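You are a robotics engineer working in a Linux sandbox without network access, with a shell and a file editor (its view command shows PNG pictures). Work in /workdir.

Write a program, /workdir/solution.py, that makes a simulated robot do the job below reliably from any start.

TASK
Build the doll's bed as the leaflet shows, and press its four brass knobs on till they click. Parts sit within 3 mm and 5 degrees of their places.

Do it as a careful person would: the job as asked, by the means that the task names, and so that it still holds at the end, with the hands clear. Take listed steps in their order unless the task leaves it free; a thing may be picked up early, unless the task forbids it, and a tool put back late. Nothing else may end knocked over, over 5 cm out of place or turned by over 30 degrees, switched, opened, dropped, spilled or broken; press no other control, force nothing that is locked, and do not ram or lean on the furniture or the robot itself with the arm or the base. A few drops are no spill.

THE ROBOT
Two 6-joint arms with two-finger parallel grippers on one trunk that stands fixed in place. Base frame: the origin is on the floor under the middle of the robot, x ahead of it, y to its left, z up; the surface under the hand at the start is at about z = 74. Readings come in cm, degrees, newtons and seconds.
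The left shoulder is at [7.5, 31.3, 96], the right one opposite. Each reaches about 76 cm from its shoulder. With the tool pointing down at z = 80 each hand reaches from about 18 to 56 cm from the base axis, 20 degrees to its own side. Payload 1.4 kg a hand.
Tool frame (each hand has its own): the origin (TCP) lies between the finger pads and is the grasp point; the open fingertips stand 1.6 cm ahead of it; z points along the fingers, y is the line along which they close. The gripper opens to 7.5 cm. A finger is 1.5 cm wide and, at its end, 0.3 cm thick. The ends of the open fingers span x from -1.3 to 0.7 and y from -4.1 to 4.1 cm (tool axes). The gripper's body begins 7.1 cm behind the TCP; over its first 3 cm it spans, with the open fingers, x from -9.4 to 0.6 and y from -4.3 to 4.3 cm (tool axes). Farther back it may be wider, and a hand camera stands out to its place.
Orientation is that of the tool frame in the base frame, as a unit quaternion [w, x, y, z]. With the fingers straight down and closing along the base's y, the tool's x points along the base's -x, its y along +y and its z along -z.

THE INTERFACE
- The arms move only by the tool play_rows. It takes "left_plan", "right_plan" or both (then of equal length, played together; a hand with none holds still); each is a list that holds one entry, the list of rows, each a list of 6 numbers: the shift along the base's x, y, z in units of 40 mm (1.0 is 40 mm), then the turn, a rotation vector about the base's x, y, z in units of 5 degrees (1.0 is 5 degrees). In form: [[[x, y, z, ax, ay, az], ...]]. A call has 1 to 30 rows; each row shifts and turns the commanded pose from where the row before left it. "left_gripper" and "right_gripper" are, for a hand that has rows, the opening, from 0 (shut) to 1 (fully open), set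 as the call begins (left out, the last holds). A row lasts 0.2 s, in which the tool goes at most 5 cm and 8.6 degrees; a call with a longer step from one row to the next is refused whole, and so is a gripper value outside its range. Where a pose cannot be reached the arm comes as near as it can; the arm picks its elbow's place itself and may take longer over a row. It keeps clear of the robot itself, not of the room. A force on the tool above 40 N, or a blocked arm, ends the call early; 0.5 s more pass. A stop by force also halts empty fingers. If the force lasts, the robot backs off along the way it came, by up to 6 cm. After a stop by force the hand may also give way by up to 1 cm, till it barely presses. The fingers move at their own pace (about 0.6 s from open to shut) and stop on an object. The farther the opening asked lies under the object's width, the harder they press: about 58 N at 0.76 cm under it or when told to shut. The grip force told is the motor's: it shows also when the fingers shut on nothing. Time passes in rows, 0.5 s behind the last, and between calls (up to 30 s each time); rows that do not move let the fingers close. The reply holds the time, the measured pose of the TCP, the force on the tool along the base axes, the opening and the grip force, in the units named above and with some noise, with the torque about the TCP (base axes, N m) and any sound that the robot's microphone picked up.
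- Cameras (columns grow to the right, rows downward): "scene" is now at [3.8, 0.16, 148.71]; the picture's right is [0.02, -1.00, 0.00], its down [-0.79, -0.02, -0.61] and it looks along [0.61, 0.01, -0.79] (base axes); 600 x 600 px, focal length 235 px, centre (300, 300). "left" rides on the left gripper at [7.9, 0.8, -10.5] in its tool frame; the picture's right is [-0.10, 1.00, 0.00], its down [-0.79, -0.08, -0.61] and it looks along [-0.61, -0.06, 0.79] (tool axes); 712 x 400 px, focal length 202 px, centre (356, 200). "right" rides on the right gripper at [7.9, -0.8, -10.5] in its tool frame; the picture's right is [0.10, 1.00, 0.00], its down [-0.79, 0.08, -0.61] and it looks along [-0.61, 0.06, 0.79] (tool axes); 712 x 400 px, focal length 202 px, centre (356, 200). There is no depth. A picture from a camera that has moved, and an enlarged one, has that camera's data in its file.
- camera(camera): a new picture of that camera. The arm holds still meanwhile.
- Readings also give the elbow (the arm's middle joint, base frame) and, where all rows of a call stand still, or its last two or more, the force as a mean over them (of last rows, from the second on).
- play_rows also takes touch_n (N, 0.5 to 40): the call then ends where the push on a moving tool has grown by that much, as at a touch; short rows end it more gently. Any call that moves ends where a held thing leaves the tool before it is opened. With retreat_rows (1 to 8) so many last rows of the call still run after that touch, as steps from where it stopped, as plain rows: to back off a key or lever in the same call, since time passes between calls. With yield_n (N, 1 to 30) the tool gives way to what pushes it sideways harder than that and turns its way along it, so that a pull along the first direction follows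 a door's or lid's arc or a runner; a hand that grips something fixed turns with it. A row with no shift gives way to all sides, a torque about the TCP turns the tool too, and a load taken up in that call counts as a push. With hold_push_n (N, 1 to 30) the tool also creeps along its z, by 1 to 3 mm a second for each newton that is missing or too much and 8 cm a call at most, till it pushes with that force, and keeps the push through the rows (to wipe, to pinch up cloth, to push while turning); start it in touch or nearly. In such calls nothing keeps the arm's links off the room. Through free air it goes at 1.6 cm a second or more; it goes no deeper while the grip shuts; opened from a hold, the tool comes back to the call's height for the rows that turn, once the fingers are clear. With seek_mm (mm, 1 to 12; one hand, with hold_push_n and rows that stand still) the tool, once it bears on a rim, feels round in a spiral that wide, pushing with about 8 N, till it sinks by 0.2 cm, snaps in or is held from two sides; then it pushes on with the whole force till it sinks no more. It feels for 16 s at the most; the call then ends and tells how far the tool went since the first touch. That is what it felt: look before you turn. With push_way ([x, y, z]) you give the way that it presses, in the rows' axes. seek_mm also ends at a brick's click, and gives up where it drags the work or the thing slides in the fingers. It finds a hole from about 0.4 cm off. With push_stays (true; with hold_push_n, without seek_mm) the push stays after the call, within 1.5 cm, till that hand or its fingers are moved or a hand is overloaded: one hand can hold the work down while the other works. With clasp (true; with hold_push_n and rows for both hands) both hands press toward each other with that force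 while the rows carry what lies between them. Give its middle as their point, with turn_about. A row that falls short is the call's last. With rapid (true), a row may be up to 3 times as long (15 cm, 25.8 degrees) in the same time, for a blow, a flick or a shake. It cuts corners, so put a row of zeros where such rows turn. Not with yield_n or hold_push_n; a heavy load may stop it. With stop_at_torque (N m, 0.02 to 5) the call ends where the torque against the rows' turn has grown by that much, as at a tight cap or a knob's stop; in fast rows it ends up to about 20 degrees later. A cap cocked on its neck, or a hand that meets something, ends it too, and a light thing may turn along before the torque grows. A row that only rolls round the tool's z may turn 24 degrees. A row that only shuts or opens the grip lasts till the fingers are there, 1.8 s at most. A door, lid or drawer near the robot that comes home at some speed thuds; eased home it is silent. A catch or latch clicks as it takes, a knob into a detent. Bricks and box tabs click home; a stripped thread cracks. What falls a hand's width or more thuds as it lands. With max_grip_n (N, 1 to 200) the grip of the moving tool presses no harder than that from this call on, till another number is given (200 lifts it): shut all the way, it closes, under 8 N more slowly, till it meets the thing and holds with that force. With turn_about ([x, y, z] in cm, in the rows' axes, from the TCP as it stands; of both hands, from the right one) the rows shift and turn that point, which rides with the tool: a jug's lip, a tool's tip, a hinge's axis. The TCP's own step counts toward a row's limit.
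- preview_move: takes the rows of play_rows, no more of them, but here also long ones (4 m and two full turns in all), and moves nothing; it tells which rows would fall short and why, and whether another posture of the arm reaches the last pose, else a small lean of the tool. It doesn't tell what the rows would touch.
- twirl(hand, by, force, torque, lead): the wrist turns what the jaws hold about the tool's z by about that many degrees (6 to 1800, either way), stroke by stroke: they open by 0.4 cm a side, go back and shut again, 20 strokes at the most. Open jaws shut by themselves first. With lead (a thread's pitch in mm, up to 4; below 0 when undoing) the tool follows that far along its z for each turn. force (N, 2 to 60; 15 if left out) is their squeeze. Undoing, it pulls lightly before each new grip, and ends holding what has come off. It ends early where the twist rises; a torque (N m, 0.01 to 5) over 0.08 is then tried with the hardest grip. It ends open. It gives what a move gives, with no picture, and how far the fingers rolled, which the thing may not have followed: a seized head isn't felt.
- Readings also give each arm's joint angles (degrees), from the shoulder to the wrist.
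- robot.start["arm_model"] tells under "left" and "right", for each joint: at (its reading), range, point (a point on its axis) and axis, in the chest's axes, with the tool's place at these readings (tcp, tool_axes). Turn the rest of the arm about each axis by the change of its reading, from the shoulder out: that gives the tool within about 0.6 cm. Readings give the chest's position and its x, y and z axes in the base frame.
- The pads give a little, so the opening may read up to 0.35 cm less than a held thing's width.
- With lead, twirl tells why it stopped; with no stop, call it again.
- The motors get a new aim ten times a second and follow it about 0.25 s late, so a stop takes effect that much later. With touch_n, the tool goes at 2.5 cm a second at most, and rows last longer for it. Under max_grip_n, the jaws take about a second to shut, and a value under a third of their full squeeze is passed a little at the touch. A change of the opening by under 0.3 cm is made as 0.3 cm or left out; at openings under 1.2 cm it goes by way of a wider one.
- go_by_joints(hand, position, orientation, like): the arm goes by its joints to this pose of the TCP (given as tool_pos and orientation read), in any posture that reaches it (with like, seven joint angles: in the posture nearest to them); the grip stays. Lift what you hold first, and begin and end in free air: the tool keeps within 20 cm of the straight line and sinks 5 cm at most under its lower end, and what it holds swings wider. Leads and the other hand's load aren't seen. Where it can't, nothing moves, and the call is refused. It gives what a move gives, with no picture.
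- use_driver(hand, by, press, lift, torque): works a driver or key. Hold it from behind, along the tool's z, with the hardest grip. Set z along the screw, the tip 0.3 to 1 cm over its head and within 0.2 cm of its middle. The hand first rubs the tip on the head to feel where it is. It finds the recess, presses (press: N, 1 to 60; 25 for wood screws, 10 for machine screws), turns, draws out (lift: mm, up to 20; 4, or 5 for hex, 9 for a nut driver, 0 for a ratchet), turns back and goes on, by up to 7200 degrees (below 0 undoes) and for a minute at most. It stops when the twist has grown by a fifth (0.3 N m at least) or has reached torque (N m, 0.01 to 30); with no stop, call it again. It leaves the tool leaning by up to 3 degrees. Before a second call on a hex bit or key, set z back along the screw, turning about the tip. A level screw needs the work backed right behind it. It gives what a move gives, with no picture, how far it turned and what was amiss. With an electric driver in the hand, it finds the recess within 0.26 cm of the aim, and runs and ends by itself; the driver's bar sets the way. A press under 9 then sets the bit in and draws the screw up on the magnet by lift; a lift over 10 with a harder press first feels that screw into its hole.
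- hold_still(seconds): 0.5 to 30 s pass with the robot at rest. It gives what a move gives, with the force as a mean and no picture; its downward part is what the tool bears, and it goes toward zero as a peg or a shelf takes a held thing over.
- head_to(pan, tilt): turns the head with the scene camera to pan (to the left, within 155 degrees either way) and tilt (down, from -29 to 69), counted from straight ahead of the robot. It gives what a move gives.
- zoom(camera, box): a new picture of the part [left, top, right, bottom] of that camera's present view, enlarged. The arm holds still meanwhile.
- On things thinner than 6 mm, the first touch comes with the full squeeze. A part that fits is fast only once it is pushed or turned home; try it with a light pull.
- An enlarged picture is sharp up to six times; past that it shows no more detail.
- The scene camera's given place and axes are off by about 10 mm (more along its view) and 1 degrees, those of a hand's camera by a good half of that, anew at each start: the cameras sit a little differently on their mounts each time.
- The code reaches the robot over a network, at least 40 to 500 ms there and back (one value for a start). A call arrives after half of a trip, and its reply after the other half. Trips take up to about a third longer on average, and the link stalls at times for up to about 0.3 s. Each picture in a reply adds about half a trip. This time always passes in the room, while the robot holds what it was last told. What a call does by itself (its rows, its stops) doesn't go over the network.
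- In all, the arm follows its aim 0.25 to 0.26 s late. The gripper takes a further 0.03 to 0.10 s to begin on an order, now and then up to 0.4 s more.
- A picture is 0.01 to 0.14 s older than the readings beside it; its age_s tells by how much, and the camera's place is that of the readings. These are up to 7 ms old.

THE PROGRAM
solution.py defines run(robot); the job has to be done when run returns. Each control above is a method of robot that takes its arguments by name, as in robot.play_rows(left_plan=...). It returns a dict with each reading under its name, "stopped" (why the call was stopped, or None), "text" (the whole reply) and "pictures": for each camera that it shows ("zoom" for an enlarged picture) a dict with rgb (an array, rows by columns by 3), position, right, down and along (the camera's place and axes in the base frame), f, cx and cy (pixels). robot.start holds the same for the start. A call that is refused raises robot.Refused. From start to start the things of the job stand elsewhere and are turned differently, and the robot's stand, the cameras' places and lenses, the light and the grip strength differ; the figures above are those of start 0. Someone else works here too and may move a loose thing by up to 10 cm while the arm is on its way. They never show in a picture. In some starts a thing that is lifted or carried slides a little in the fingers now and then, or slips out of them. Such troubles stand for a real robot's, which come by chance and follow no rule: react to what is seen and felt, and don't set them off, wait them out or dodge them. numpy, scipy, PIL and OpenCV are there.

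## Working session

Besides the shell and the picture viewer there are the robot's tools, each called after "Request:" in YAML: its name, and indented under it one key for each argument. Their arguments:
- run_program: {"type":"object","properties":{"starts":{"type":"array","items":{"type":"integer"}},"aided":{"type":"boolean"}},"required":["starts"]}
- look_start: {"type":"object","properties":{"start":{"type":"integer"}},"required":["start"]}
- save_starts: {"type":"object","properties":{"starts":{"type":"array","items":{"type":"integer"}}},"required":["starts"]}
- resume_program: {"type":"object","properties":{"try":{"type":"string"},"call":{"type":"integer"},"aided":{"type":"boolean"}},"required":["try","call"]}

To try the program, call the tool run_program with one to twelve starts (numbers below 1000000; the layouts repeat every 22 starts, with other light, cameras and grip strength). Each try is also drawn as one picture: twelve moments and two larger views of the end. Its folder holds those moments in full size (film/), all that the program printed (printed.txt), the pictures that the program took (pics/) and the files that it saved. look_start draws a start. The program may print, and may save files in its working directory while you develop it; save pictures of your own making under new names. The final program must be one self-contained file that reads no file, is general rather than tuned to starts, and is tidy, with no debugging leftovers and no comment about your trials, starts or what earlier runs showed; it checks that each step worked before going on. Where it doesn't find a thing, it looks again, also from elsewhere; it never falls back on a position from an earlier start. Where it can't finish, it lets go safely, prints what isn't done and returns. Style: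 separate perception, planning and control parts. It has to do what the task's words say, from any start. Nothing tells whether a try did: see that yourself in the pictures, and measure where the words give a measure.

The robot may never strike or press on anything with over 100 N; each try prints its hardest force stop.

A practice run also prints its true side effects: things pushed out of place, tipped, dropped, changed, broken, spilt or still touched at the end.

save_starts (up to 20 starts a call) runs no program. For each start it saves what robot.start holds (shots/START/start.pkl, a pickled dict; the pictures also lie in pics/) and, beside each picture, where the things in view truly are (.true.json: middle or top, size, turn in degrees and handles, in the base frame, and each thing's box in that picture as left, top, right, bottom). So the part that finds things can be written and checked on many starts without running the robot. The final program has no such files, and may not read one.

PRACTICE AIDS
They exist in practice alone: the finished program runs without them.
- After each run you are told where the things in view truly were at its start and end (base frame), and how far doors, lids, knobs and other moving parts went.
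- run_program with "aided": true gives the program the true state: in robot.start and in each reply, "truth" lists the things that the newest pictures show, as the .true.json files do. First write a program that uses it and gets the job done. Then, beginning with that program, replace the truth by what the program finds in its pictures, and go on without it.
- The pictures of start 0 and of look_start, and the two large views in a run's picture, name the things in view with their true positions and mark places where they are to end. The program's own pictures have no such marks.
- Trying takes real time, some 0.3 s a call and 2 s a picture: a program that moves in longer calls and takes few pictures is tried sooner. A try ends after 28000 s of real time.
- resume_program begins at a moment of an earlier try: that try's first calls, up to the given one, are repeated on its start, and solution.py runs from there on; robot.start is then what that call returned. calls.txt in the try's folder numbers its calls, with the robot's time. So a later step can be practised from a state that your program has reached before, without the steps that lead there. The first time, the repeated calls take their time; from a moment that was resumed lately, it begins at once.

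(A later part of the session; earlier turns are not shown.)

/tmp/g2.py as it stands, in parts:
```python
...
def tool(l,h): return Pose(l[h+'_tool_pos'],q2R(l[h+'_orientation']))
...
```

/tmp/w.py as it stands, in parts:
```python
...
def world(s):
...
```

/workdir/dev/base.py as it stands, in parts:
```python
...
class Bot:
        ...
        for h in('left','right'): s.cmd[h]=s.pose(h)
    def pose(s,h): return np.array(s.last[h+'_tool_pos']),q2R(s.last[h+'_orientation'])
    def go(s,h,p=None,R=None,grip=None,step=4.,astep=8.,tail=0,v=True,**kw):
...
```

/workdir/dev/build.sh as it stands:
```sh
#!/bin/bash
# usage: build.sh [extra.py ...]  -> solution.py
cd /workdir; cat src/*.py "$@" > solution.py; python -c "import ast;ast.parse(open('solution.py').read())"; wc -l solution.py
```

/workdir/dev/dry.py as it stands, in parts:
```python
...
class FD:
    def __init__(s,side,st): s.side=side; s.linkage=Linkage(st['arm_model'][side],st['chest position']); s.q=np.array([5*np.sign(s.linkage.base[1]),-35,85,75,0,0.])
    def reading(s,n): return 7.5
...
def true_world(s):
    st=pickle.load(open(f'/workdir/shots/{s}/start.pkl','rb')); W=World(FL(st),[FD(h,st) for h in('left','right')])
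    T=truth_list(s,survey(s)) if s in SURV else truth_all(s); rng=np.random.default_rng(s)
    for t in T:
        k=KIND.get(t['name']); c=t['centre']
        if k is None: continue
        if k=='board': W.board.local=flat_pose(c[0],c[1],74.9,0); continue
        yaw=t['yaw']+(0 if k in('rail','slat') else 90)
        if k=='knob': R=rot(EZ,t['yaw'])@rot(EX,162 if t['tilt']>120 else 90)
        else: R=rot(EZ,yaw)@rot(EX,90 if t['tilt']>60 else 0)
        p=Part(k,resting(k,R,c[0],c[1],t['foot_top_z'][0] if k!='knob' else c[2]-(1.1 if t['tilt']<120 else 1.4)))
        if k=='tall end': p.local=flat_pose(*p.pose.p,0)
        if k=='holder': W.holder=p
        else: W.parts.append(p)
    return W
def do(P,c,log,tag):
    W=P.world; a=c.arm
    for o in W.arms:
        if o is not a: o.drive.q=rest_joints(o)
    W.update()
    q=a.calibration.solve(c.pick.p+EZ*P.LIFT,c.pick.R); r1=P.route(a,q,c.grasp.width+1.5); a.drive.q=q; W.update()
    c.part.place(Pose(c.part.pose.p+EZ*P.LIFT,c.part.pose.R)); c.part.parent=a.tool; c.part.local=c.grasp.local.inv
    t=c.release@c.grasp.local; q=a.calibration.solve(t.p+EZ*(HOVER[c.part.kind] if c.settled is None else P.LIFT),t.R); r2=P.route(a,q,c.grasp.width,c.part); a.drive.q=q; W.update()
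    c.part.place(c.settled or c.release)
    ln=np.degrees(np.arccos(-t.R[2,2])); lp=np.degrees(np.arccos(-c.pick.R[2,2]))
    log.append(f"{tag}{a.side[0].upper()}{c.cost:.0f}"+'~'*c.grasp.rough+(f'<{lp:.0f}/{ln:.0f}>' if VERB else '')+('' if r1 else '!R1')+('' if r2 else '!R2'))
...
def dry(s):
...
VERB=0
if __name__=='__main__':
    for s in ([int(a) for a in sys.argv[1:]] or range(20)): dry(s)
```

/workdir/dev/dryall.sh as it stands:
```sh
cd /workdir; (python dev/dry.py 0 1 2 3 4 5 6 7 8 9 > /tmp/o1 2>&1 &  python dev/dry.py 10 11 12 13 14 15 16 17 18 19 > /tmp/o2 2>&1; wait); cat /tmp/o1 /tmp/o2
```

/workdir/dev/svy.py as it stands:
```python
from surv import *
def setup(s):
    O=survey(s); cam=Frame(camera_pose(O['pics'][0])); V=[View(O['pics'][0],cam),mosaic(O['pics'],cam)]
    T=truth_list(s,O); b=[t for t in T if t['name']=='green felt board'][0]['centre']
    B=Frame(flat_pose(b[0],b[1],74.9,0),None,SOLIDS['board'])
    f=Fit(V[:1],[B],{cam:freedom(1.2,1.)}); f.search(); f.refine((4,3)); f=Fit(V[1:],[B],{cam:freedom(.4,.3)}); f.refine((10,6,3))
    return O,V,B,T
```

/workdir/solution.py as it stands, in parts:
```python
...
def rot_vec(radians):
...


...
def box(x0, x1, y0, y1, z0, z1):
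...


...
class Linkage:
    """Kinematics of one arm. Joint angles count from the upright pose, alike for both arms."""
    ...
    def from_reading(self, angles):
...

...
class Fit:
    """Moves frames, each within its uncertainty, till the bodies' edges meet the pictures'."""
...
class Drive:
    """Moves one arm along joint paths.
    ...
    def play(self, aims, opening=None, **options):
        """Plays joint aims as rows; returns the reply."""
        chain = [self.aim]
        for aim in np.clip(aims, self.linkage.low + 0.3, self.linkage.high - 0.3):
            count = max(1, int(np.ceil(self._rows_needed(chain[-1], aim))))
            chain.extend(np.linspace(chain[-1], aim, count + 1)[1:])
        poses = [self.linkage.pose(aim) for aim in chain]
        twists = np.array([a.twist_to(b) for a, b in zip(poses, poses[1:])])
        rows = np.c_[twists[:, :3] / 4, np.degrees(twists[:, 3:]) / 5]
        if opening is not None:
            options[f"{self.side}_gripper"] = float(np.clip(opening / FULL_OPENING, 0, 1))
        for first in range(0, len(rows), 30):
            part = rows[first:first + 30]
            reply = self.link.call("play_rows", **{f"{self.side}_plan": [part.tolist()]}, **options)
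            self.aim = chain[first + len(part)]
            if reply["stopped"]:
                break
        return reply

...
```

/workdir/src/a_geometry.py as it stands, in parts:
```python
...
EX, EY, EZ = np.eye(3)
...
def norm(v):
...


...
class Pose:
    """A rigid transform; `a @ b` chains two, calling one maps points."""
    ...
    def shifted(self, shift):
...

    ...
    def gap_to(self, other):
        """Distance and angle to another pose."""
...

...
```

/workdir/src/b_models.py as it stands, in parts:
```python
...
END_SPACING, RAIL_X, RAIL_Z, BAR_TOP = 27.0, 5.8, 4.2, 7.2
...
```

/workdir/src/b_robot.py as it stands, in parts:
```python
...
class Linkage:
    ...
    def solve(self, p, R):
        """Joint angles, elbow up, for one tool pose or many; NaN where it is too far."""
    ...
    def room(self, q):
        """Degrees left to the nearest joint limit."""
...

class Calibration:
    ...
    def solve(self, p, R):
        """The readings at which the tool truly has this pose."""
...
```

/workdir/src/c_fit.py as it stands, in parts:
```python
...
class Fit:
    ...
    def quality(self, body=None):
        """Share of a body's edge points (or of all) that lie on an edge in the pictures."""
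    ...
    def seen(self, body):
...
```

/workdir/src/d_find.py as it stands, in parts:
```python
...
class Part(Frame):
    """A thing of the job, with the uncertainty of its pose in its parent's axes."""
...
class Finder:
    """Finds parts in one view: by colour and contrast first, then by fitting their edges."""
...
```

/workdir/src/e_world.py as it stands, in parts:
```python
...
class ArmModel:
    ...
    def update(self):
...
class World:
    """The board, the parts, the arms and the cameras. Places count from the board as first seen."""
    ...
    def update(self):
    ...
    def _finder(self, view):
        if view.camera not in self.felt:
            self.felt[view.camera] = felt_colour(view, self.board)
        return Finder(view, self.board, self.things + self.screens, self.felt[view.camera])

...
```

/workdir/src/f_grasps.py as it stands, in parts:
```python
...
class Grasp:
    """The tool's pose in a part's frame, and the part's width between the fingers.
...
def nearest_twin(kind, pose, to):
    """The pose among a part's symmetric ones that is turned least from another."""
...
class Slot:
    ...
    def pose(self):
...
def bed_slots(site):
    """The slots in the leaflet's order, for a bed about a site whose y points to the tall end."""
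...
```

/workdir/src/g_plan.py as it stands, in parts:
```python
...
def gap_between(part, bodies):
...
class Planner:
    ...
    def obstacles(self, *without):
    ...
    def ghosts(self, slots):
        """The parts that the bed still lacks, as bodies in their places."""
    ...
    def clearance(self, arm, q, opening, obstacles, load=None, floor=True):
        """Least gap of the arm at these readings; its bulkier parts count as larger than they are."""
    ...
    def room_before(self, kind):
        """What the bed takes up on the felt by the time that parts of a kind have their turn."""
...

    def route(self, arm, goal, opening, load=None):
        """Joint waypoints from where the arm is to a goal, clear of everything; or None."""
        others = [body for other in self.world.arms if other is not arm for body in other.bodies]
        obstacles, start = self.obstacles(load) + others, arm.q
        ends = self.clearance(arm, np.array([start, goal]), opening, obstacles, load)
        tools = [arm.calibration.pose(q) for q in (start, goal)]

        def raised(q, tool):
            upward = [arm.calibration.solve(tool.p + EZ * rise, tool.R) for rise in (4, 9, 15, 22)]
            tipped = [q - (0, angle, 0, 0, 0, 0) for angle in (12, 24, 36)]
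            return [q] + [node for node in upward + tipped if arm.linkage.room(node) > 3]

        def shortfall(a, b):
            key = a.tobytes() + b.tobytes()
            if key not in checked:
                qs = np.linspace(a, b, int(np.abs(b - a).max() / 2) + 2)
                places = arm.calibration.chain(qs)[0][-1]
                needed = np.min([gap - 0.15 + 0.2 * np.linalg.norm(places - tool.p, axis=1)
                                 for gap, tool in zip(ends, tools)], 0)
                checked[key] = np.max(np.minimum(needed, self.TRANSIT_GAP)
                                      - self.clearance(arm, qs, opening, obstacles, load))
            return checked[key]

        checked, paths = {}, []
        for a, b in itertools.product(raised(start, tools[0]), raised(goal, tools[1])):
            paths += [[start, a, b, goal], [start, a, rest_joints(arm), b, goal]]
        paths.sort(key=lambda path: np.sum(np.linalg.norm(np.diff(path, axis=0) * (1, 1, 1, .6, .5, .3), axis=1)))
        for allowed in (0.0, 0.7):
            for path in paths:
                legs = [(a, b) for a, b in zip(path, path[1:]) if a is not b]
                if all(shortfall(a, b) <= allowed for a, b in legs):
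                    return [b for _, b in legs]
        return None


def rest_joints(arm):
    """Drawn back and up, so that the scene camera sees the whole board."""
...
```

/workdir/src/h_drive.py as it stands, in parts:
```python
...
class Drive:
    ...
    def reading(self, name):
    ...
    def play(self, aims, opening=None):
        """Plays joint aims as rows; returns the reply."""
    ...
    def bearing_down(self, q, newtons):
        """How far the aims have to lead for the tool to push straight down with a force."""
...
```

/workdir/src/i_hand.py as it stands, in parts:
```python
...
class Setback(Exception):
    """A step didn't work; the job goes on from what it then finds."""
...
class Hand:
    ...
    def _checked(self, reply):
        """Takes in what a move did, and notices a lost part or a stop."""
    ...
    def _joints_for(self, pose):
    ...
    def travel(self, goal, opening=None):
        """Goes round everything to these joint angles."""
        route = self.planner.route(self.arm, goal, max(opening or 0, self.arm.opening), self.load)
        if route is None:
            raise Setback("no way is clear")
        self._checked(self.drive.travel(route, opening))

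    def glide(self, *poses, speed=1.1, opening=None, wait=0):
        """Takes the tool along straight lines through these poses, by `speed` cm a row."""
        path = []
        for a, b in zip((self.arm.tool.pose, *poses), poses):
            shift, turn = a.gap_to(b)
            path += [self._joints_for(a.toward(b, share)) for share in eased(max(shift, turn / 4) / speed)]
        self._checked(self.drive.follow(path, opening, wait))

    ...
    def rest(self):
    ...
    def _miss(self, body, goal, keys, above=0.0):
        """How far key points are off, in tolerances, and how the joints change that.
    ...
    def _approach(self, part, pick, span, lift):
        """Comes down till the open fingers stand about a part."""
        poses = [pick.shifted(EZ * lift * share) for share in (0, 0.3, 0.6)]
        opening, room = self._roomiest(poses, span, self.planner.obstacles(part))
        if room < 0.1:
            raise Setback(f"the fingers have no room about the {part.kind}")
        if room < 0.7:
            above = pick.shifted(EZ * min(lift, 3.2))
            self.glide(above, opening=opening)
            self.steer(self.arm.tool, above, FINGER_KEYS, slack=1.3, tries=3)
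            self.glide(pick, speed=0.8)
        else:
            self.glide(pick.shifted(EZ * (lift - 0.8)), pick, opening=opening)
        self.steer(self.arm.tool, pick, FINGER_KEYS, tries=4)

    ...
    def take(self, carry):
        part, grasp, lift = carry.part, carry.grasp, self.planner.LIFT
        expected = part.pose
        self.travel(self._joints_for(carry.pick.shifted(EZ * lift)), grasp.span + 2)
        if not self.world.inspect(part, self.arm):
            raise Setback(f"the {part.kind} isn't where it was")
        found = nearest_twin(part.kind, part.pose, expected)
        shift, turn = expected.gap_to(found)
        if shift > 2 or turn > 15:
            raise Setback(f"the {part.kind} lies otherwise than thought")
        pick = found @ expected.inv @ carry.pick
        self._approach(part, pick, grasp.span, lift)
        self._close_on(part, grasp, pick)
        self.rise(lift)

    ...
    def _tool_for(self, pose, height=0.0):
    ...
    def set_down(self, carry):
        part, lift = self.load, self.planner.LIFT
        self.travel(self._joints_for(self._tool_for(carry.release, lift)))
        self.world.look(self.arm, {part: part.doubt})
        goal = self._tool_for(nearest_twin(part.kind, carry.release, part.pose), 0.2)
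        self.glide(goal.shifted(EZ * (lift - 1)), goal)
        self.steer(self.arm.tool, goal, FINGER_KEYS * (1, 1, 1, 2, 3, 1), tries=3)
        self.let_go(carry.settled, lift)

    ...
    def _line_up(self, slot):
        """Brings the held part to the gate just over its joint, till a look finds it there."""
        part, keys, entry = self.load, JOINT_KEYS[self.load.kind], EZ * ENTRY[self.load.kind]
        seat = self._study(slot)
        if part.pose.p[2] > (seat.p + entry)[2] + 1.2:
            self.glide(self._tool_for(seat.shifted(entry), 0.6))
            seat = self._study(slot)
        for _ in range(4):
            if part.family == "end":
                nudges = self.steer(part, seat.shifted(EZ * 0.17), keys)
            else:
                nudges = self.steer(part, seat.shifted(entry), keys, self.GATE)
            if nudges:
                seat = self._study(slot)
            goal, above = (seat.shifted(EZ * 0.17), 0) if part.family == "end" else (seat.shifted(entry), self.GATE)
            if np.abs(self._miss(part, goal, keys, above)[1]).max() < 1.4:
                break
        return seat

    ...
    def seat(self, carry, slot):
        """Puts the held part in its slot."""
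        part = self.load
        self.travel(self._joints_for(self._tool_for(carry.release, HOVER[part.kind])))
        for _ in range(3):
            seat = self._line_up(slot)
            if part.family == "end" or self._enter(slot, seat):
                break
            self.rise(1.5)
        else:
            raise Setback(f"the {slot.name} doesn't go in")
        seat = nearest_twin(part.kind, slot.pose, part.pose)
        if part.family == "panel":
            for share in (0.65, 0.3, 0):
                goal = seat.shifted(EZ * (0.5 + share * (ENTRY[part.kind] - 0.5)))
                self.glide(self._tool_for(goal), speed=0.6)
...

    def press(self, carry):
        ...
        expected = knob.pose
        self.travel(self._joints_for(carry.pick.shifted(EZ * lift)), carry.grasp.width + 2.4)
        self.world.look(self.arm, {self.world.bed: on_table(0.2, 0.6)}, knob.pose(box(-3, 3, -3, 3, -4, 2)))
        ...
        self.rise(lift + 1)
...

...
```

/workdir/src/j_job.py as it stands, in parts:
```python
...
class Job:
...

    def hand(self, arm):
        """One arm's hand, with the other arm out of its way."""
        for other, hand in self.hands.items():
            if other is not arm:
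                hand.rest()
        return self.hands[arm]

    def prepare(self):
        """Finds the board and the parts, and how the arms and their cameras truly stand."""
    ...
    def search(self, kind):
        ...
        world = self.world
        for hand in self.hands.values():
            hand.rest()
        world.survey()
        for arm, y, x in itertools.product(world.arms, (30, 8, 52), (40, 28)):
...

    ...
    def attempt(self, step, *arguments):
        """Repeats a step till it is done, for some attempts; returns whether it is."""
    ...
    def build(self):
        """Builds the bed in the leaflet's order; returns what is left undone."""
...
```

```bash
cd /workdir; python - <<'E'
p='/workdir/src/g_plan.py'; s=open(p).read()
s=s.replace('''    def route(self''','''    def vantage(self, arm, pose, opening, load=None):
        """Joint angles at or near a tool pose, with room for the errors that only a look takes away."""
        offsets = np.mgrid[-3:3.1:1.5, -3:3.1:1.5, 0:4.1:2].reshape(3, -1).T
        offsets = offsets[np.argsort(np.linalg.norm(offsets, axis=1))]
        q = arm.calibration.solve(pose.p + offsets * np.array([1, 0.5])[:, None, None], pose.R + 0 * offsets[..., None])
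        within = np.all(arm.linkage.room(q) > 2, 0)
        if not within.any():
            return q[0, 0]
        gaps, midway = self.clearance(arm, q[:, within], opening, self.obstacles(load), load)
        merit = np.minimum(gaps, self.TRANSIT_GAP + 0.3) - 0.15 * np.linalg.norm(offsets[within], axis=1)
        return q[0, within][np.argmax(merit - 5 * (midway < min(gaps[0], 1.0) - 0.1))]

    def route(self''')
s=s.replace('''            tipped = [q - (0, angle, 0, 0, 0, 0) for angle in (12, 24, 36)]
            return [q] + [node for node in upward + tipped if arm.linkage.room(node) > 3]
''','''            upward = [[node] for node in upward if arm.linkage.room(node) > 3]
            tipped = [nodes + [(nodes or [q])[0] - (0, angle, 0, 0, 0, 0)]
                      for nodes in [[]] + upward[:2] for angle in (12, 24, 36)]
            return [[q] + nodes for nodes in [[]] + upward + tipped]
''')
s=s.replace('''            paths += [[start, a, b, goal], [start, a, rest_joints(arm), b, goal]]
        paths.sort(key=lambda path: np.sum(np.linalg.norm(np.diff(path, axis=0) * (1, 1, 1, .6, .5, .3), axis=1)))
''','''            paths += [a + b[::-1], a + [rest_joints(arm)] + b[::-1]]
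        paths.sort(key=lambda path: np.sum(np.linalg.norm(np.diff(path, axis=0) * (1, 1, 1, .6, .5, .3), axis=1) + 5))
''')
s=s.replace('''                legs = [(a, b) for a, b in zip(path, path[1:]) if a is not b]
                if all(shortfall(a, b) <= allowed for a, b in legs):
                    return [b for _, b in legs]
''','''                legs = sorted(zip(path, path[1:]), key=lambda leg: np.abs(leg[1] - leg[0]).max())
                if all(shortfall(a, b) <= allowed for a, b in legs):
                    return path[1:]
''')
s=s.replace("gap - 0.15 + 0.2 * np.linalg.norm(places - tool.p, axis=1)","gap - 0.15 + 0.25 * np.maximum(np.linalg.norm(places - tool.p, axis=1) - 4, 0)")
open(p,'w').write(s)
p='/workdir/dev/dry.py'; s=open(p).read()
s=s.replace("q=a.calibration.solve(c.pick.p+EZ*P.LIFT,c.pick.R); r1=P.route(a,q,c.grasp.width+1.5); a.drive.q=q;","q=a.calibration.solve(c.pick.p+EZ*P.LIFT,c.pick.R); r1=P.route(a,P.vantage(a,c.pick.shifted(EZ*P.LIFT),c.grasp.span+2),c.grasp.span+2); a.drive.q=q;")
s=s.replace("r2=P.route(a,q,c.grasp.width,c.part); a.drive.q=q;","r2=P.route(a,P.vantage(a,a.calibration.pose(q),c.grasp.width,c.part),c.grasp.width,c.part); a.drive.q=a.calibration.solve(t.p+EZ*P.LIFT,t.R);")
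open(p,'w').write(s)
p='/workdir/src/i_hand.py'; s=open(p).read()
s=s.replace('''    def glide(self''','''    def go_near(self, pose, opening=None):
        self.travel(self.planner.vantage(self.arm, pose, opening or self.arm.opening, self.load), opening)

    def glide(self''')
s=s.replace("self.travel(self._joints_for(carry.pick.shifted(EZ * lift)), grasp.span + 2)","self.go_near(carry.pick.shifted(EZ * lift), grasp.span + 2)")
s=s.replace("self.travel(self._joints_for(carry.pick.shifted(EZ * lift)), carry.grasp.width + 2.4)","self.go_near(carry.pick.shifted(EZ * lift), carry.grasp.width + 2.4)")
s=s.replace("self.travel(self._joints_for(self._tool_for(carry.release, lift)))","self.go_near(self._tool_for(carry.release, lift))")
s=s.replace("self.travel(self._joints_for(self._tool_for(carry.release, HOVER[part.kind])))","self.go_near(self._tool_for(carry.release, HOVER[part.kind]))")
s=s.replace('''            self.glide(self._tool_for(seat.shifted(entry), 0.6))
''','''            self.glide(self._tool_for(seat.shifted(entry), 1.8), self._tool_for(seat.shifted(entry), 0.6))
''')
s=s.replace('''            self.glide(above, opening=opening)
''','''            self.glide(pick.shifted(EZ * lift), above, opening=opening)
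''')
s=s.replace('''        route = self.planner.route(self.arm, goal, max''','''        route = self.arm.linkage.room(goal) > 0.5 and self.planner.route(self.arm, goal, max''').replace('''        if route is None:
            raise Setback("no way''','''        if not route:
            raise Setback("no way''')
open(p,'w').write(s)
E
sed -n '/def route/,/return None/p' src/g_plan.py | head -5; bash dev/dryall.sh
```

```text
    def route(self, arm, goal, opening, load=None):
        """Joint waypoints from where the arm is to a goal, clear of everything; or None."""
        others = [body for other in self.world.arms if other is not arm for body in other.bodies]
        obstacles, start = self.obstacles(load) + others, arm.q
        ends = self.clearance(arm, np.array([start, goal]), opening, obstacles, load)
0 b[49.  0.] n15 y-5 3s ckR5 ckR4 ckR6 eL1 eR2 _L4 rR1 rL2 sL1 sL3 sL2 sL1 _L25 _L24 _L24 _L24 LOOP slat 3[([40, 19], 169, 90)] pR1 pR0 kR2/1 _R4 kR1/0 _R5 kR1/0 _R5 kR1/0 = 25 12s
1 b[54. -5.] n15 y-6 3s ckR4 ckR6 eL2 eR1 _L5 rR2 rL3 sL1 _L7 sR2 sL1 sL2 sL9~ pR2 pR1 _R5 kR2/5 kR1/1 kR2/0 kR2/0 = 20 9s
2 b[54. -5.] n15 y-7 3s ckR4 ckR3 ckR5 ckR6 eL2 eR2 _L5 rR1 rL3 sL1 _L5 sR3 sL1 sL2 sL3 pR2 pR0 kR2/5 kR3/1 kR1/0 kR1/0 = 21 8s
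3 b[54.  5.] n15 y0 3s csL4 csL6 ckR4 ckR4 eL2 eR3 _L5 rR2 rL2 sL1 sL2 sL1 sL1 sL6~ pR2 pR1 _R5 kR2/2 kR1/2 _R4 kR1/0 kR1/0 = 22 9s
4 b[ 49. -10.] n15 y-12 3s csR4 ckR5 eL2 eR1 rR2 rL3 sR1 _L3 sR1 sL1 sL3 sL2 pR1 pR0 _R4 kR2/3 _R4 kR1/0 _R6 kR1/0 _R5 kR1/0 = 22 10s
5 b[49. 15.] n15 y6 3s csL5 ckR5 ckR5 eL1 eL2 rL2 rL1 sL0 sL1 sL0 sL1 sL2 FAIL tall panel[([48, -21], 0, 0)] pR4 kR1/0 kR1/1 kR1/0 kL3/0 = 17 7s
6 b[49.  5.] n15 y2 3s csL11~ ckR7 ckR5 eL1 eR2 rL2 rL6~ sL1 sL1 sL1 sL1 sL1 pR3 pR0 _R6 kR2/1 kR1/1 _R6 kR2/0 _R8~ kR1/0 = 21 8s
7 b[49.  0.] n15 y-6 3s csL4 ckR6 ckR4 eL1 eR1 rR1 rL2 sL1 sL4 sL1 sL1 sL6~ pR1 pR0 _R8~ kR2/2 _R4 kR1/0 _R4 kR1/0 _R6 kR1/0 = 22 11s
8 b[ 49. -20.] n14 y-18 2s csR3 ckR5 ckR6 ckR5 eR2 eR1 rR1 rR1 sL1 sR0 sL2 sR3 sL6~ pR1 pR1 kR2/3 kR1/0 kR2/0 = 18 7s
9 b[54.  5.] n15 y0 3s csL5 ckR8~ ckR5 eL2 eR1 _L5 rR2 rL2 sL1 sL2 sL1 sL1 sL2 pR2 pR1 _R5 kR2/2 kR3/2 _R4 kR1/0 _R5 kR1/0 = 22 8s
10 b[ 49. -10.] n15 y-12 3s ceR4 ckR5 CANTCLEAR knob[([30, -16], 115, 90)] eL2 eR1 rR2 rL3 sL1 _L3 sR1 sL1 sL5~ _L24 _L23 _L23 _L23 LOOP slat 3[([39, 12], 159, 90)] pR1 pR0 _R4 kR2/3 _R4 kR1/0 _R6 kR2/0 FAIL near knob of the short end[([30, -16], 115, 90)] = 23 12s
11 b[49. 10.] n15 y0 3s ckL5 ckR5 ckR4 eL1 eR3 rL3 rL1 sL1 sL1 sL1 sL1 sL6~ pR2 pR0 kL1/1 kR1/0 kR2/0 FAIL near knob of the short end[([29, 18], -14, 90)] = 17 6s
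12 b[54. -5.] n15 y-8 4s csL6 ckR9~ ckR6 ckR6 eL2 eR1 _L5 rR1 rL3 sL1 _L5 sR2 sL1 sL2 sL9~ pR2 pR0 kR2/5 kR1/1 kR1/0 _R3 kR1/0 = 22 9s
13 b[ 49. -10.] n15 y-12 3s csR3 ckL5 ckR7 ckL9 eL2 eR1 rR2 rL3 sL1 sR0 sL1 sL3 sL5~ pR1 pR0 kL1/3 kR2/0 _R5 kR2/0 _R4 kR1/0 = 21 8s
14 b[54. 10.] n15 y0 3s csL4 ckR5 ckR5 eL2 eR2 _L5 rR2 rL2 sL1 sL2 sL1 sL1 sL2 pR3 pR1 kR2/2 kR1/2 _R4 kR1/0 _R5 kR0/0 = 21 8s
15 b[ 49. -10.] n15 y-15 3s csL8~ csR8 ckR8~ ckR6 ckL10~ eL2 eR1 rR1 rR2 sR1 sR4 sL1 _L3 sR1 sL6~ pR1 pR0 kR2/3 kR3/0 kL3/0 kR1/0 = 21 10s
16 b[ 49. -20.] n14 y-16 2s ckR4 ckR4 ckR6 eR2 eR1 rR1 rR1 sL1 sR2 sL1 _L4 sR1 sL6~ pR1 pR1 kR2/3 kR1/0 _R7 kR2/0 = 19 6s
17 b[54.  0.] n15 y-2 3s ckR4 ckR4 eL2 eR2 _L5 rR2 rL2 sL1 sL2 sL1 sL1 sL2 pR2 pR0 kR2/3 kR1/1 kR2/0 _R3 kR1/0 = 19 8s
18 b[54.  5.] n15 y2 3s csL6 ckR4 ckR5 eL2 eR2 _L5 rR2 rL2 sL1 sL1 sL1 sL1 sL6~ pR3 pR1 _R5 kR2/2 kR1/2 kR1/0 _R5 kR1/0 = 21 9s
19 b[54.  5.] n15 y0 3s ckR3 ckR4 ckR5 eL2 eR2 _L5 rR2 _L6!R2 rL2 sL1 sL2 sL1 sL2 sL6~ pR2 pR1 kR2/2 kR1/2 kR1/0 _R5 kR1/0 = 21 8s
```

```bash
cd /workdir; cat > dev/state.py <<'E'
import pickle,time,traceback,os,json,glob
def _P(p): return (p.p.copy(),p.R.copy())
def snap(job):
    W=job.world; tags={id(W.bed):'bed',**{id(a.tool):a.side for a in W.arms}}
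    def part(p): return dict(kind=p.kind,local=_P(p.local),parent=tags.get(id(p.parent)),built=p.built,doubt=p.doubt,extra={k:v for k,v in vars(p).items() if isinstance(v,(bool,int,float))})
    idx=lambda p: W.parts.index(p) if p in W.parts else None
    cams={id(W.scene):'scene',**{id(a.camera):a.side for a in W.arms}}
    S=job.planner.slots
    return dict(scene=_P(W.scene.local),board=_P(W.board.local),bed=_P(W.bed.local),felt={cams[id(k)]:v for k,v in W.felt.items()},
        readings={k:v for k,v in W.link.readings.items() if k not in('pictures','arm_model')},
        arms=[dict(cam=_P(a.camera.local),x=a.calibration.x.copy(),P=a.calibration.P.copy(),at=a.calibration.looked_at.copy(),aim=a.drive.aim.copy(),lead={k:v.copy() for k,v in a.drive.lead.items()},
                   load=idx(job.hands[a].load),grasp=job.hands[a].grasp and (_P(job.hands[a].grasp.local),job.hands[a].grasp.width)) for a in W.arms],
        parts=[part(p) for p in W.parts],holder=W.holder and part(W.holder),site=S and _P(S[0].pose@Pose((0,-END_SPACING/2,0))),slots=[idx(s.part) for s in S])
def restore(job,s,readings=True):
    W=job.world; tags={'bed':W.bed,None:None,**{a.side:a.tool for a in W.arms}}; cams={'scene':W.scene,**{a.side:a.camera for a in W.arms}}
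    def part(d):
        p=Part(d['kind'],Pose(*d['local'])); vars(p).update(d['extra']); p.parent=tags[d['parent']]; p.built=d['built']; p.doubt=d['doubt']; return p
    W.scene.local,W.board.local,W.bed.local=(Pose(*s[k]) for k in('scene','board','bed')); W.felt={cams[k]:v for k,v in s['felt'].items()}
    if readings: W.link.readings={**W.link.readings,**s['readings']}
    W.parts=[part(d) for d in s['parts']]; W.holder=s['holder'] and part(s['holder'])
    for a,d in zip(W.arms,s['arms']):
        a.camera.local=Pose(*d['cam']); c=a.calibration; c.x,c.P,c.looked_at=d['x'].copy(),d['P'].copy(),d['at'].copy(); a.drive.aim=d['aim']; a.drive.lead={k:v.copy() for k,v in d['lead'].items()}
        h=job.hands[a]; h.load=None if d['load'] is None else W.parts[d['load']]; h.grasp=d['grasp'] and Grasp(Pose(*d['grasp'][0]),d['grasp'][1],0)
    if s['site']:
        job.planner.slots=bed_slots(Pose(*s['site']))
        for sl,k in zip(job.planner.slots,s['slots']): sl.part=None if k is None else W.parts[k]
    W.update()
class FakeRobot:
    def __init__(s,st): s.start=st
def records(d):
    out=[]
    with open(d+'/rec.pkl','rb') as f:
        while True:
            try: out.append(pickle.load(f))
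            except Exception: return out
E
cat > dev/harness.py <<'E'

class Stop(BaseException): pass
H=dict(n=0,pics=0,depth=0,t0=time.time(),limit=1e9,job=None,fits=0)
def log(*a):
    j=H['job']; t=j.world.link.readings['time'] if j else 0
    H['log'].write(f"{H['n']:4d} {t:6.1f} "+' '*H['depth']+' '.join(f'{x:.2f}' if isinstance(x,float) else str(x) for x in a)+'\n'); H['log'].flush()
def rec(**k): pickle.dump(dict(n=H['n'],**k),H['rec']); H['rec'].flush()
def fp(p): return f'({p.p[0]:.2f},{p.p[1]:.2f},{p.p[2]:.2f} y{p.yaw:.1f} t{p.tilt:.1f})'
def hook(cls,name,before=None,after=None):
    old=getattr(cls,name)
    def new(self,*a,**k):
        c=before(self,*a,**k) if before else None
        H['depth']+=1
        try: r=old(self,*a,**k)
        finally: H['depth']-=1
        if after: after(self,c,r,*a,**k)
        return r
    setattr(cls,name,new)
def install():
    np.set_printoptions(precision=2,suppress=True,linewidth=250)
    H['log']=open('log.txt','w'); H['rec']=open('rec.pkl','wb')
    def call_b(s,name,**k):
        if s.readings['time']>H['limit'] or os.path.exists('/workdir/dev/STOP'): raise Stop()
    def call_a(s,c,r,name,**k):
        H['n']+=1
        odd=[l for l in r['text'].split('\n') if not l.startswith(('time','left_','right_','chest','head pan','left joints','right joints')) and l.strip()]
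        if name in('camera','zoom'):
            for p in r['pictures'].values(): p['rgb']=np.ascontiguousarray(p['rgb']); H.setdefault('ids',{})[id(p['rgb'])]=(H['pics'],{q:v for q,v in p.items() if q!='rgb'}); H['pics']+=1
            odd=[l for l in odd if 'ound' in l or 'hear' in l]
        if odd or r['stopped']: log('!!',name,r['stopped'],' | '.join(odd)[:300])
    hook(Link,'call',call_b,call_a)
    def fol_a(s,c,r,path,*a,**k):
        rec(t='move',side=s.side,q0=c[0],lead=c[1],goal=path[-1],prev=path[-3:],rows=len(path),q=s.q,F=s.reading('contact_force'),T=s.reading('wrist_torque'))
        log('mv',s.side[0],len(path),'d',path[-1]-c[0],'e',s.q-path[-1])
    hook(Drive,'follow',lambda s,*a,**k:(s.q,{w:v.copy() for w,v in s.lead.items()}),fol_a)
    hook(Drive,'grip',None,lambda s,c,r,o:log('grip',float(o),'->',s.reading('width')))
    def tag(f):
        W=H['job'].world
        return 'bed' if f is W.bed else W.parts.index(f) if f in W.parts else None
    def vtag(v):
        W=H['job'].world; cams={id(W.scene):'scene',**{id(a.camera):a.side for a in W.arms}}
        return (cams[id(v.camera)],*H['ids'].get(id(v.rgb),(None,None)))
    def fit_b(s,views,arm=None,suspects=None):
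        s.update(); return snap(H['job']),{f:f.pose for f in [*(suspects or {}),*([arm.tool] if arm else [])]},{tag(f):b for f,b in (suspects or {}).items()},list(s.parts),time.process_time(),{f:f.local for f in suspects or {}}
    def fit_a(s,c,r,views,arm=None,suspects=None):
        rec(t='fit',k=H['fits'],before=c[0],after=snap(H['job']),views=[vtag(v) for v in views],arm=arm and arm.side,suspects=c[2]); 
        o=f"FIT#{H['fits']} v{len(views)} q{r.quality():.2f}"; H['fits']+=1
        for f,p in c[1].items():
            g=c[5][f].gap_to(f.local) if f in c[5] else p.gap_to(f.pose)
            o+=f" | {getattr(f,'kind','bed' if f is s.bed else 'tool')} {g[0]:.2f},{g[1]:.1f}"+(f" q{r.quality(f):.2f}/{r.seen(f)} {fp(f.pose)}" if f.solid else '')
        gone=[p.kind+fp(p.pose) for p in c[3] if p not in s.parts]
        log(o,('GONE '+str(gone)) if gone else '',f'{time.process_time()-c[4]:.1f}s')
    hook(World,'fit',fit_b,fit_a)
    def truth(kind=None):
        T=H['job'].world.link.readings.get('truth') or []; T=T['things'] if isinstance(T,dict) else T
        return T
    def near_truth(part):
        T=[t for t in truth() if part.family in t['name']]
        if not T: return ''
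        t=min(T,key=lambda t:norm(np.array(t['centre'])-part.middle)); return f"T{t['centre']} y{t['yaw']} t{t['tilt']} d{np.array(t['centre'])-part.middle}"
    H['near_truth']=near_truth
    def insp_a(s,c,r,part,arm):
        g=c.gap_to(nearest_twin(part.kind,part.pose,c)); log('inspect',r,part.kind,fp(part.pose),f'moved {g[0]:.2f},{g[1]:.0f}',near_truth(part)); rec(t='inspect',after=snap(H['job']),pics=H['pics'])
    hook(World,'inspect',lambda s,part,arm:part.pose,insp_a)
    hook(World,'confirm',None,lambda s,c,r,part,slot,arm:log('CONFIRM',r,slot.name,fp(part.pose),'slot',fp(slot.pose),near_truth(part)))
    hook(World,'find_missing',lambda s,*a,**k:list(s.parts),lambda s,c,r,*a,**k:len(c)!=len(s.parts) and log('found',[p.kind+fp(p.pose) for p in s.parts if p not in c]))
    hook(Hand,'steer',lambda s,b,g,k,above=0.,**kw:log('steer',s._miss(b,g,k,above)[1].round(1)),lambda s,c,r,b,g,k,above=0.,**kw:r and log('steered',r,s._miss(b,g,k,above)[1].round(1)))
    def study_a(s,c,r,slot):
        p=s.load; K=JOINT_KEYS[p.kind]; K=K[K[:,5]<1,:3]; log('study off',((p.pose(K)-r(K))@r.R-EZ*ENTRY[p.kind]).ravel(),near_truth(p),*[near_truth(u.part) for u in slot.supports])
    hook(Hand,'_study',None,study_a)
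    hook(Hand,'_enter',None,lambda s,c,r,*a:log('ENTER',r))
    hook(Hand,'_roomiest',None,lambda s,c,r,*a:log('room',float(r[0]),float(r[1])))
    def step_b(s,step,*a): pass
    def mark(s,*a): rec(t='step',state=snap(s)); log('----')
    for n in('fill','make_room','press'): hook(Job,n,mark)
    hook(Job,'move',lambda s,c,slot:log('MOVE',c.part.kind,fp(c.part.pose),'->',slot.name if c.settled is None else 'park',fp(c.release),c.arm.side,f'cost {c.cost:.1f} rough {c.grasp.rough} lean {np.degrees(np.arccos(-c.pick.R[2,2])):.0f}'))
    hook(Hand,'press',lambda s,c:log('PRESS',fp(c.part.pose),c.arm.side,f'lean {np.degrees(np.arccos(-c.pick.R[2,2])):.0f}'),lambda s,c,r,*a:log('PRESSED',r))
    oi=Setback.__init__
    def init(s,*a): oi(s,*a); log('SETBACK',*a)
    Setback.__init__=init
    globals()['print']=lambda *a:None
def layout_of(st):
    best=[]
    for k in range(20):
        d=json.load(open('/workdir/dev/layouts.json'))[str(k)]; best.append((norm(np.array(d)-np.r_[st['left_tool_pos'],st['right_tool_pos'],st['head pan, tilt']]),k))
    return min(best)
def run(robot):
    import builtins
    install(); cfg=json.load(open('/workdir/dev/cfg.json')); H['limit']=cfg.get('limit',1e9); out=''
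    try:
        if cfg.get('resume'):
            d,n=cfg['resume']; d='/workdir/runs/'+d; st=pickle.load(open(d+'/start.pkl','rb')); now=dict(robot.start)
            job=Job(FakeRobot(st)); job.world.link.robot=robot; H['job']=job; H['n']=n
            restore(job,[r for r in records(d) if r['t']=='step' and r['n']==n][-1]['state']); job.prepare=lambda:None
        else:
            st=dict(robot.start); job=H['job']=Job(robot)
        pickle.dump(st,open('start.pkl','wb')); H['layout']=layout_of(st)[1]; log('cwd',os.getcwd(),layout_of(st))
        out=experiment(job,cfg)
    except Stop: out='stopped'
    except Exception: log(traceback.format_exc()); out=traceback.format_exc()[-200:]
    rec(t='end',state=snap(H['job'])); log('END',out)
    builtins.print(out,f"calls {H['n']} pics {H['pics']} real {time.time()-H['t0']:.0f} cpu {time.process_time():.0f}")
def experiment(job,cfg):
    only=cfg.get('slots',{}).get(str(H['layout']))
    if only is None:
        u=job.build(); job.hand(None); return f'undone {u[:1]}'
    job.prepare()
    if len(only)>4: job.attempt(job.make_room)
    for k in only:
        slot=job.planner.slots[k]
        if not(job.attempt(job.fill,slot) and (slot.kind!='knob' or job.attempt(job.press,slot))): return 'failed '+slot.name
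    job.hand(None); return 'ok'
E
cat > dev/b.sh <<'E'
#!/bin/bash
cd /workdir; rm -f dev/STOP; dev/build.sh dev/state.py dev/harness.py "$@"
E
chmod +x dev/b.sh
python - <<'E'
import pickle,json,numpy as np
D={}
for k in range(20):
    st=pickle.load(open(f'/workdir/shots/{k}/start.pkl','rb')); D[k]=[*st['left_tool_pos'],*st['right_tool_pos'],*st['head pan, tilt']]
json.dump(D,open('/workdir/dev/layouts.json','w'))
A=np.array(list(D.values())); d=np.linalg.norm(A[:,None]-A,axis=2)+99*np.eye(20); print(d.min(1).round(1))
E
```

```text
[ 9.   4.5 10.7 20.   4.3  9.9  2.5 13.1  6.   5.4 22.1  9.   1.9 13.1
  2.5  4.3  6.   1.9  4.5  9.9]
```

```bash
cd /workdir; cat > dev/mock.py <<'E'
"""Runs solution.py (with harness) on a kinematic mock with blind, trusting perception."""
import sys,os; sys.path.insert(0,'/workdir/dev')
import dry as D, numpy as np, pickle, json
s=int(sys.argv[1]); os.makedirs('/tmp/mock',exist_ok=True); os.chdir('/tmp/mock')
G={'__name__':'sol'}; exec(compile(open('/workdir/solution.py').read(),'/workdir/solution.py','exec'),G); globals().update(G)
st=pickle.load(open(f'/workdir/shots/{s}/start.pkl','rb')); rng=np.random.default_rng(0)
class Mock:
    Refused=RuntimeError
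    def __init__(m):
        m.start=st; m.r={k:v for k,v in st.items() if k not in('pictures','arm_model')}; m.L={h:Linkage(st['arm_model'][h],st['chest position']) for h in('left','right')}
        m.q={h:L.from_reading(st[h+'_joint angles']) for h,L in m.L.items()}; m.cmd={h:m.L[h].pose(m.q[h]) for h in m.L}
    def to(m,h,pose):
        m.cmd[h]=pose; a=m.L[h].solve(pose.p,pose.R); assert np.isfinite(a).all(),'unreachable aim'
        F=Drive.FRICTION+rng.normal(size=6)*Drive.SCATTER*.7; a=a-Drive.DROOP; m.q[h]=np.clip(m.q[h],a-F,a+F)
    def rep(m,dt,**k):
        m.r['time']+=dt
        for h,L in m.L.items():
            p=L.pose(m.q[h]); x,y,z,w=Rotation.from_matrix(p.R).as_quat(); a=np.zeros(7); a[L.LISTED]=m.q[h]*L.signs+L.UPRIGHT
            m.r.update({h+'_tool_pos':p.p.round(2),h+'_orientation':[w,x,y,z],h+'_joint angles':a.round(1)})
        return {**m.r,'text':'','stopped':None,**k}
    def go_by_joints(m,hand,position,orientation):
        w,x,y,z=orientation; m.to(hand,Pose(position,Rotation.from_quat([x,y,z,w]).as_matrix())); return m.rep(1)
    def play_rows(m,**k):
        h='left' if 'left_plan' in k else 'right'; rows=k[h+'_plan'][0]; assert len(rows)<=30
        for r in np.array(rows):
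            assert norm(r[:3])*4<=5 and norm(r[3:])*5<=8.6,r
            m.to(h,Pose(m.cmd[h].p+r[:3]*4,rot_vec(np.radians(r[3:]*5))@m.cmd[h].R))
        if h+'_gripper' in k: m.r[h+'_width']=k[h+'_gripper']*7.5 or m.width
        return m.rep(.2*len(rows)+.7,text='click' if np.abs(m.q[h]-m.last).max()>5 and m.pressing else '')
    def camera(m,camera): return m.rep(.2,pictures={camera:dict(st['pictures'][camera])})
    def zoom(m,camera,box):
        p=dict(st['pictures'][camera]); H_,W_=p['rgb'].shape[:2]; assert 0<=box[0]<box[2]<=W_ and 0<=box[1]<box[3]<=H_,box
        z=W_/(box[2]-box[0]); p.update(f=p['f']*z,cx=(p['cx']-box[0])*z,cy=(p['cy']-box[1])*z); return m.rep(.2,pictures={'zoom':p})
M=Mock(); M.pressing=False; M.last=np.zeros(6)
Fit.quality=lambda s,b=None:1.; Fit.search=lambda s,**k:1.
def refine(s,r=None): s.covariance=np.eye(len(s.x))*.1; return s
Fit.refine=refine; Finder.identify=Finder.weigh=lambda s,k,p,*a:(1.,p); Finder.find=lambda *a,**k:[]; G['felt_colour']=lambda *a:np.zeros(3)
def first_survey(W):
    T=D.true_world(s); W.board.local=Pose(T.board.pose.p,T.board.pose.R); W.parts=[Part(p.kind,Pose(p.pose.p,p.pose.R)) for p in T.parts]; W.holder=Part('holder',Pose(T.holder.pose.p,T.holder.pose.R)); return True
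World.first_survey=first_survey; World.survey=lambda W:None
oc=Hand._close_on
def cl(h,part,grasp,pick): M.width=grasp.width; oc(h,part,grasp,pick)
Hand._close_on=cl
def bd(h): return True
Hand._bear_down=bd
G['run'](M)
E
echo '{}' > dev/cfg.json; dev/b.sh; time python dev/mock.py 1; grep -c . /tmp/mock/log.txt; grep -E "SETBACK|MOVE|PRESS|END|Error" /tmp/mock/log.txt | cut -c1-200; tail -5 /tmp/mock/log.txt
```

```text
2566 solution.py
ld(); job.hand(None); return f'undone {u[:1]}'
                   ~~~~~~~~^^^^^^
  File "/workdir/solution.py", line 2313, in hand
    return self.hands[arm]
           ~~~~~~~~~~^^^^^
KeyError: None
 calls 538 pics 269 real 14 cpu 16
661
  14   26.6  MOVE knob (41.53,-14.97,76.00 y25.0 t90.0) -> park (40.45,-46.31,76.00 y-113.9 t90.0) right cost 4.0 rough False lean 0
  27   55.0  MOVE knob (57.14,-16.98,76.00 y53.0 t90.0) -> park (38.79,-36.86,76.00 y-156.1 t90.0) right cost 5.9 rough False lean 15
  39   77.9  MOVE tall end (61.00,8.50,74.90 y0.0 t0.0) -> tall end (46.40,8.00,74.90 y0.0 t0.0) left cost 2.1 rough False lean 30
  63  104.8  MOVE short end (60.40,-25.10,74.90 y5.0 t0.0) -> short end (46.40,-19.00,74.90 y0.0 t0.0) right cost 1.3 rough False lean 15
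  86  129.4  MOVE rail (52.50,20.20,74.90 y0.0 t0.0) -> park (48.00,-2.29,74.90 y-3.9 t0.0) left cost 4.9 rough False lean 15
  97  154.9  MOVE rail (48.00,-2.29,74.90 y-3.9 t0.0) -> far rail (52.20,-5.50,79.10 y90.0 t0.0) right cost 1.8 rough False lean 15
 126  191.5  MOVE rail (52.50,15.50,74.90 y0.0 t0.0) -> near rail (40.60,-5.50,79.10 y-90.0 t0.0) left cost 2.6 rough False lean 30
 156  230.3  MOVE slat (37.30,31.80,74.90 y-112.0 t0.0) -> slat 5 (46.40,4.10,80.90 y0.0 t0.0) left cost 0.8 rough False lean 30
 184  261.2  MOVE slat (44.70,31.00,74.90 y-90.0 t0.0) -> park (49.67,-3.98,74.90 y-5.3 t0.0) left cost 7.0 rough False lean 30
 195  286.9  MOVE slat (49.67,-3.98,74.90 y-5.3 t0.0) -> slat 1 (46.40,-15.10,80.90 y0.0 t0.0) right cost 2.3 rough False lean 30
 223  318.7  MOVE slat (49.90,31.00,74.90 y-90.0 t0.0) -> slat 4 (46.40,-0.70,80.90 y0.0 t0.0) left cost 1.0 rough False lean 15
 253  354.1  MOVE slat (55.10,31.00,74.90 y-90.0 t0.0) -> slat 2 (46.40,-10.30,80.90 y0.0 t0.0) left cost 2.4 rough False lean 42
 281  385.9  MOVE slat (67.70,29.10,74.90 y85.0 t0.0) -> slat 3 (46.40,-5.50,80.90 y0.0 t0.0) left cost 9.0 rough True lean 43
 307  414.9  MOVE tall panel (53.50,-41.00,75.50 y0.0 t0.0) -> tall panel (46.40,8.00,82.10 y0.0 t0.0) right cost 1.7 rough False lean 52
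 340  458.2  MOVE short panel (53.50,-36.00,75.50 y0.0 t0.0) -> short panel (46.40,-19.00,82.10 y0.0 t0.0) right cost 0.5 rough False lean 15
 370  488.6  MOVE knob (40.45,-46.31,76.00 y-158.9 t90.0) -> park (38.96,-45.87,76.00 y16.1 t90.0) right cost 5.5 rough False lean 0
 382  511.7  MOVE knob (38.96,-45.87,76.00 y-28.9 t90.0) -> far knob of the tall end (54.95,8.00,93.20 y30.0 t0.0) right cost 2.0 rough False lean 30
 413  553.5  PRESS (54.95,8.00,93.20 y30.3 t0.0) left lean 35
 422  566.3  PRESSED True
 422  566.3  MOVE knob (38.79,-36.86,76.00 y5.4 t90.0) -> far knob of the short end (54.95,-19.00,89.20 y30.0 t0.0) right cost 0.8 rough False lean 30
 453  603.3  PRESS (54.95,-19.00,89.20 y29.4 t0.0) right lean 20
 462  614.3  PRESSED True
 462  614.3  MOVE knob (34.70,-41.13,75.10 y84.0 t90.0) -> near knob of the tall end (37.85,8.00,93.20 y45.0 t0.0) right cost 1.7 rough False lean 15
 491  648.5  PRESS (37.85,8.00,93.20 y45.1 t0.0) left lean 10
 500  660.3  PRESSED True
 500  660.3  MOVE knob (44.72,-28.70,76.00 y48.0 t90.0) -> near knob of the short end (37.85,-19.00,89.20 y-30.0 t0.0) right cost 1.7 rough False lean 15
 529  692.5  PRESS (37.85,-19.00,89.20 y-30.5 t0.0) right lean 10
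 537  703.6  PRESSED True
KeyError: None
 538  707.1 END ld(); job.hand(None); return f'undone {u[:1]}'
KeyError: None
  File "/workdir/solution.py", line 2313, in hand
    return self.hands[arm]
           ~~~~~~~~~~^^^^^
KeyError: None

real	0m16.085s
user	0m15.750s
sys	0m0.287s
```

```bash
cd /workdir; python - <<'E'
p='/workdir/src/j_job.py'; s=open(p).read()
s=s.replace('''    def hand(self, arm):
        """One arm's hand, with the other arm out of its way."""
        for other, hand in self.hands.items():
            if other is not arm:
                hand.rest()
        return self.hands[arm]
''','''    def rest(self, but=None):
        for arm, hand in self.hands.items():
            if arm is not but:
                hand.rest()

    def hand(self, arm):
        """One arm's hand, with the other arm out of its way."""
        self.rest(but=arm)
        return self.hands[arm]
''').replace('''        for hand in self.hands.values():
            hand.rest()
''','''        self.rest()
''').replace('job.hand(None)','job.rest()')
open(p,'w').write(s)
p='/workdir/dev/harness.py'; s=open(p).read()
s=s.replace('job.hand(None)','job.rest()').replace("    if len(only)>4: job.attempt(job.make_room)\n","""    if 1 not in only: job.planner.room_before=lambda kind:[] if 'end' in kind else job.planner.ghosts(job.planner.slots[:1]); job.planner.in_the_way=lambda p:'end' not in p.kind and gap_between(p,job.planner.room_before(p.kind))<1.5 and p.family not in('panel','holder')
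    job.attempt(job.make_room)
""")
open(p,'w').write(s)
E
cat >> src/i_hand.py <<'E'
E
cat > dev/x_press.py <<'E'
def _bear_down(self):
    q, clicked = self.arm.q, False; p0=self.arm.tool.pose.p
    log('bear start F',self.drive.reading('contact_force'),self.drive.reading('wrist_torque'))
    for newtons in (4, 8, 12, 16, 20, 24, 28, 32, 36):
        reply = self.drive.play([q + self.drive.centre + self.drive.bearing_down(q, newtons)] * 3)
        self.world.update()
        log('bear',newtons,'ff',self.drive.bearing_down(q, newtons),'dq',self.arm.q-q,'dp',self.arm.tool.pose.p-p0,'F',self.drive.reading('contact_force'),self.drive.reading('wrist_torque'))
        clicked = "click" in reply["text"]
        if clicked or reply["stopped"]:
            break
    self._checked(self.drive.play(np.linspace(self.drive.aim, self.drive.q + self.drive.centre, 4)[1:]))
    log('bear end','dq',self.arm.q-q,'dp',self.arm.tool.pose.p-p0,'F',self.drive.reading('contact_force'))
    return True
Hand._bear_down=_bear_down
E
echo '{"limit":230,"slots":{"2":[0,13,11],"5":[0,13,11],"8":[0,13,11],"14":[0,13,11],"17":[0,9,13],"12":[0,9,13],"9":[0,9,13]}}' > dev/cfg.json; dev/b.sh dev/x_press.py; python dev/mock.py 17
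```

```text
2583 solution.py
ok calls 108 pics 53 real 5 cpu 6
```

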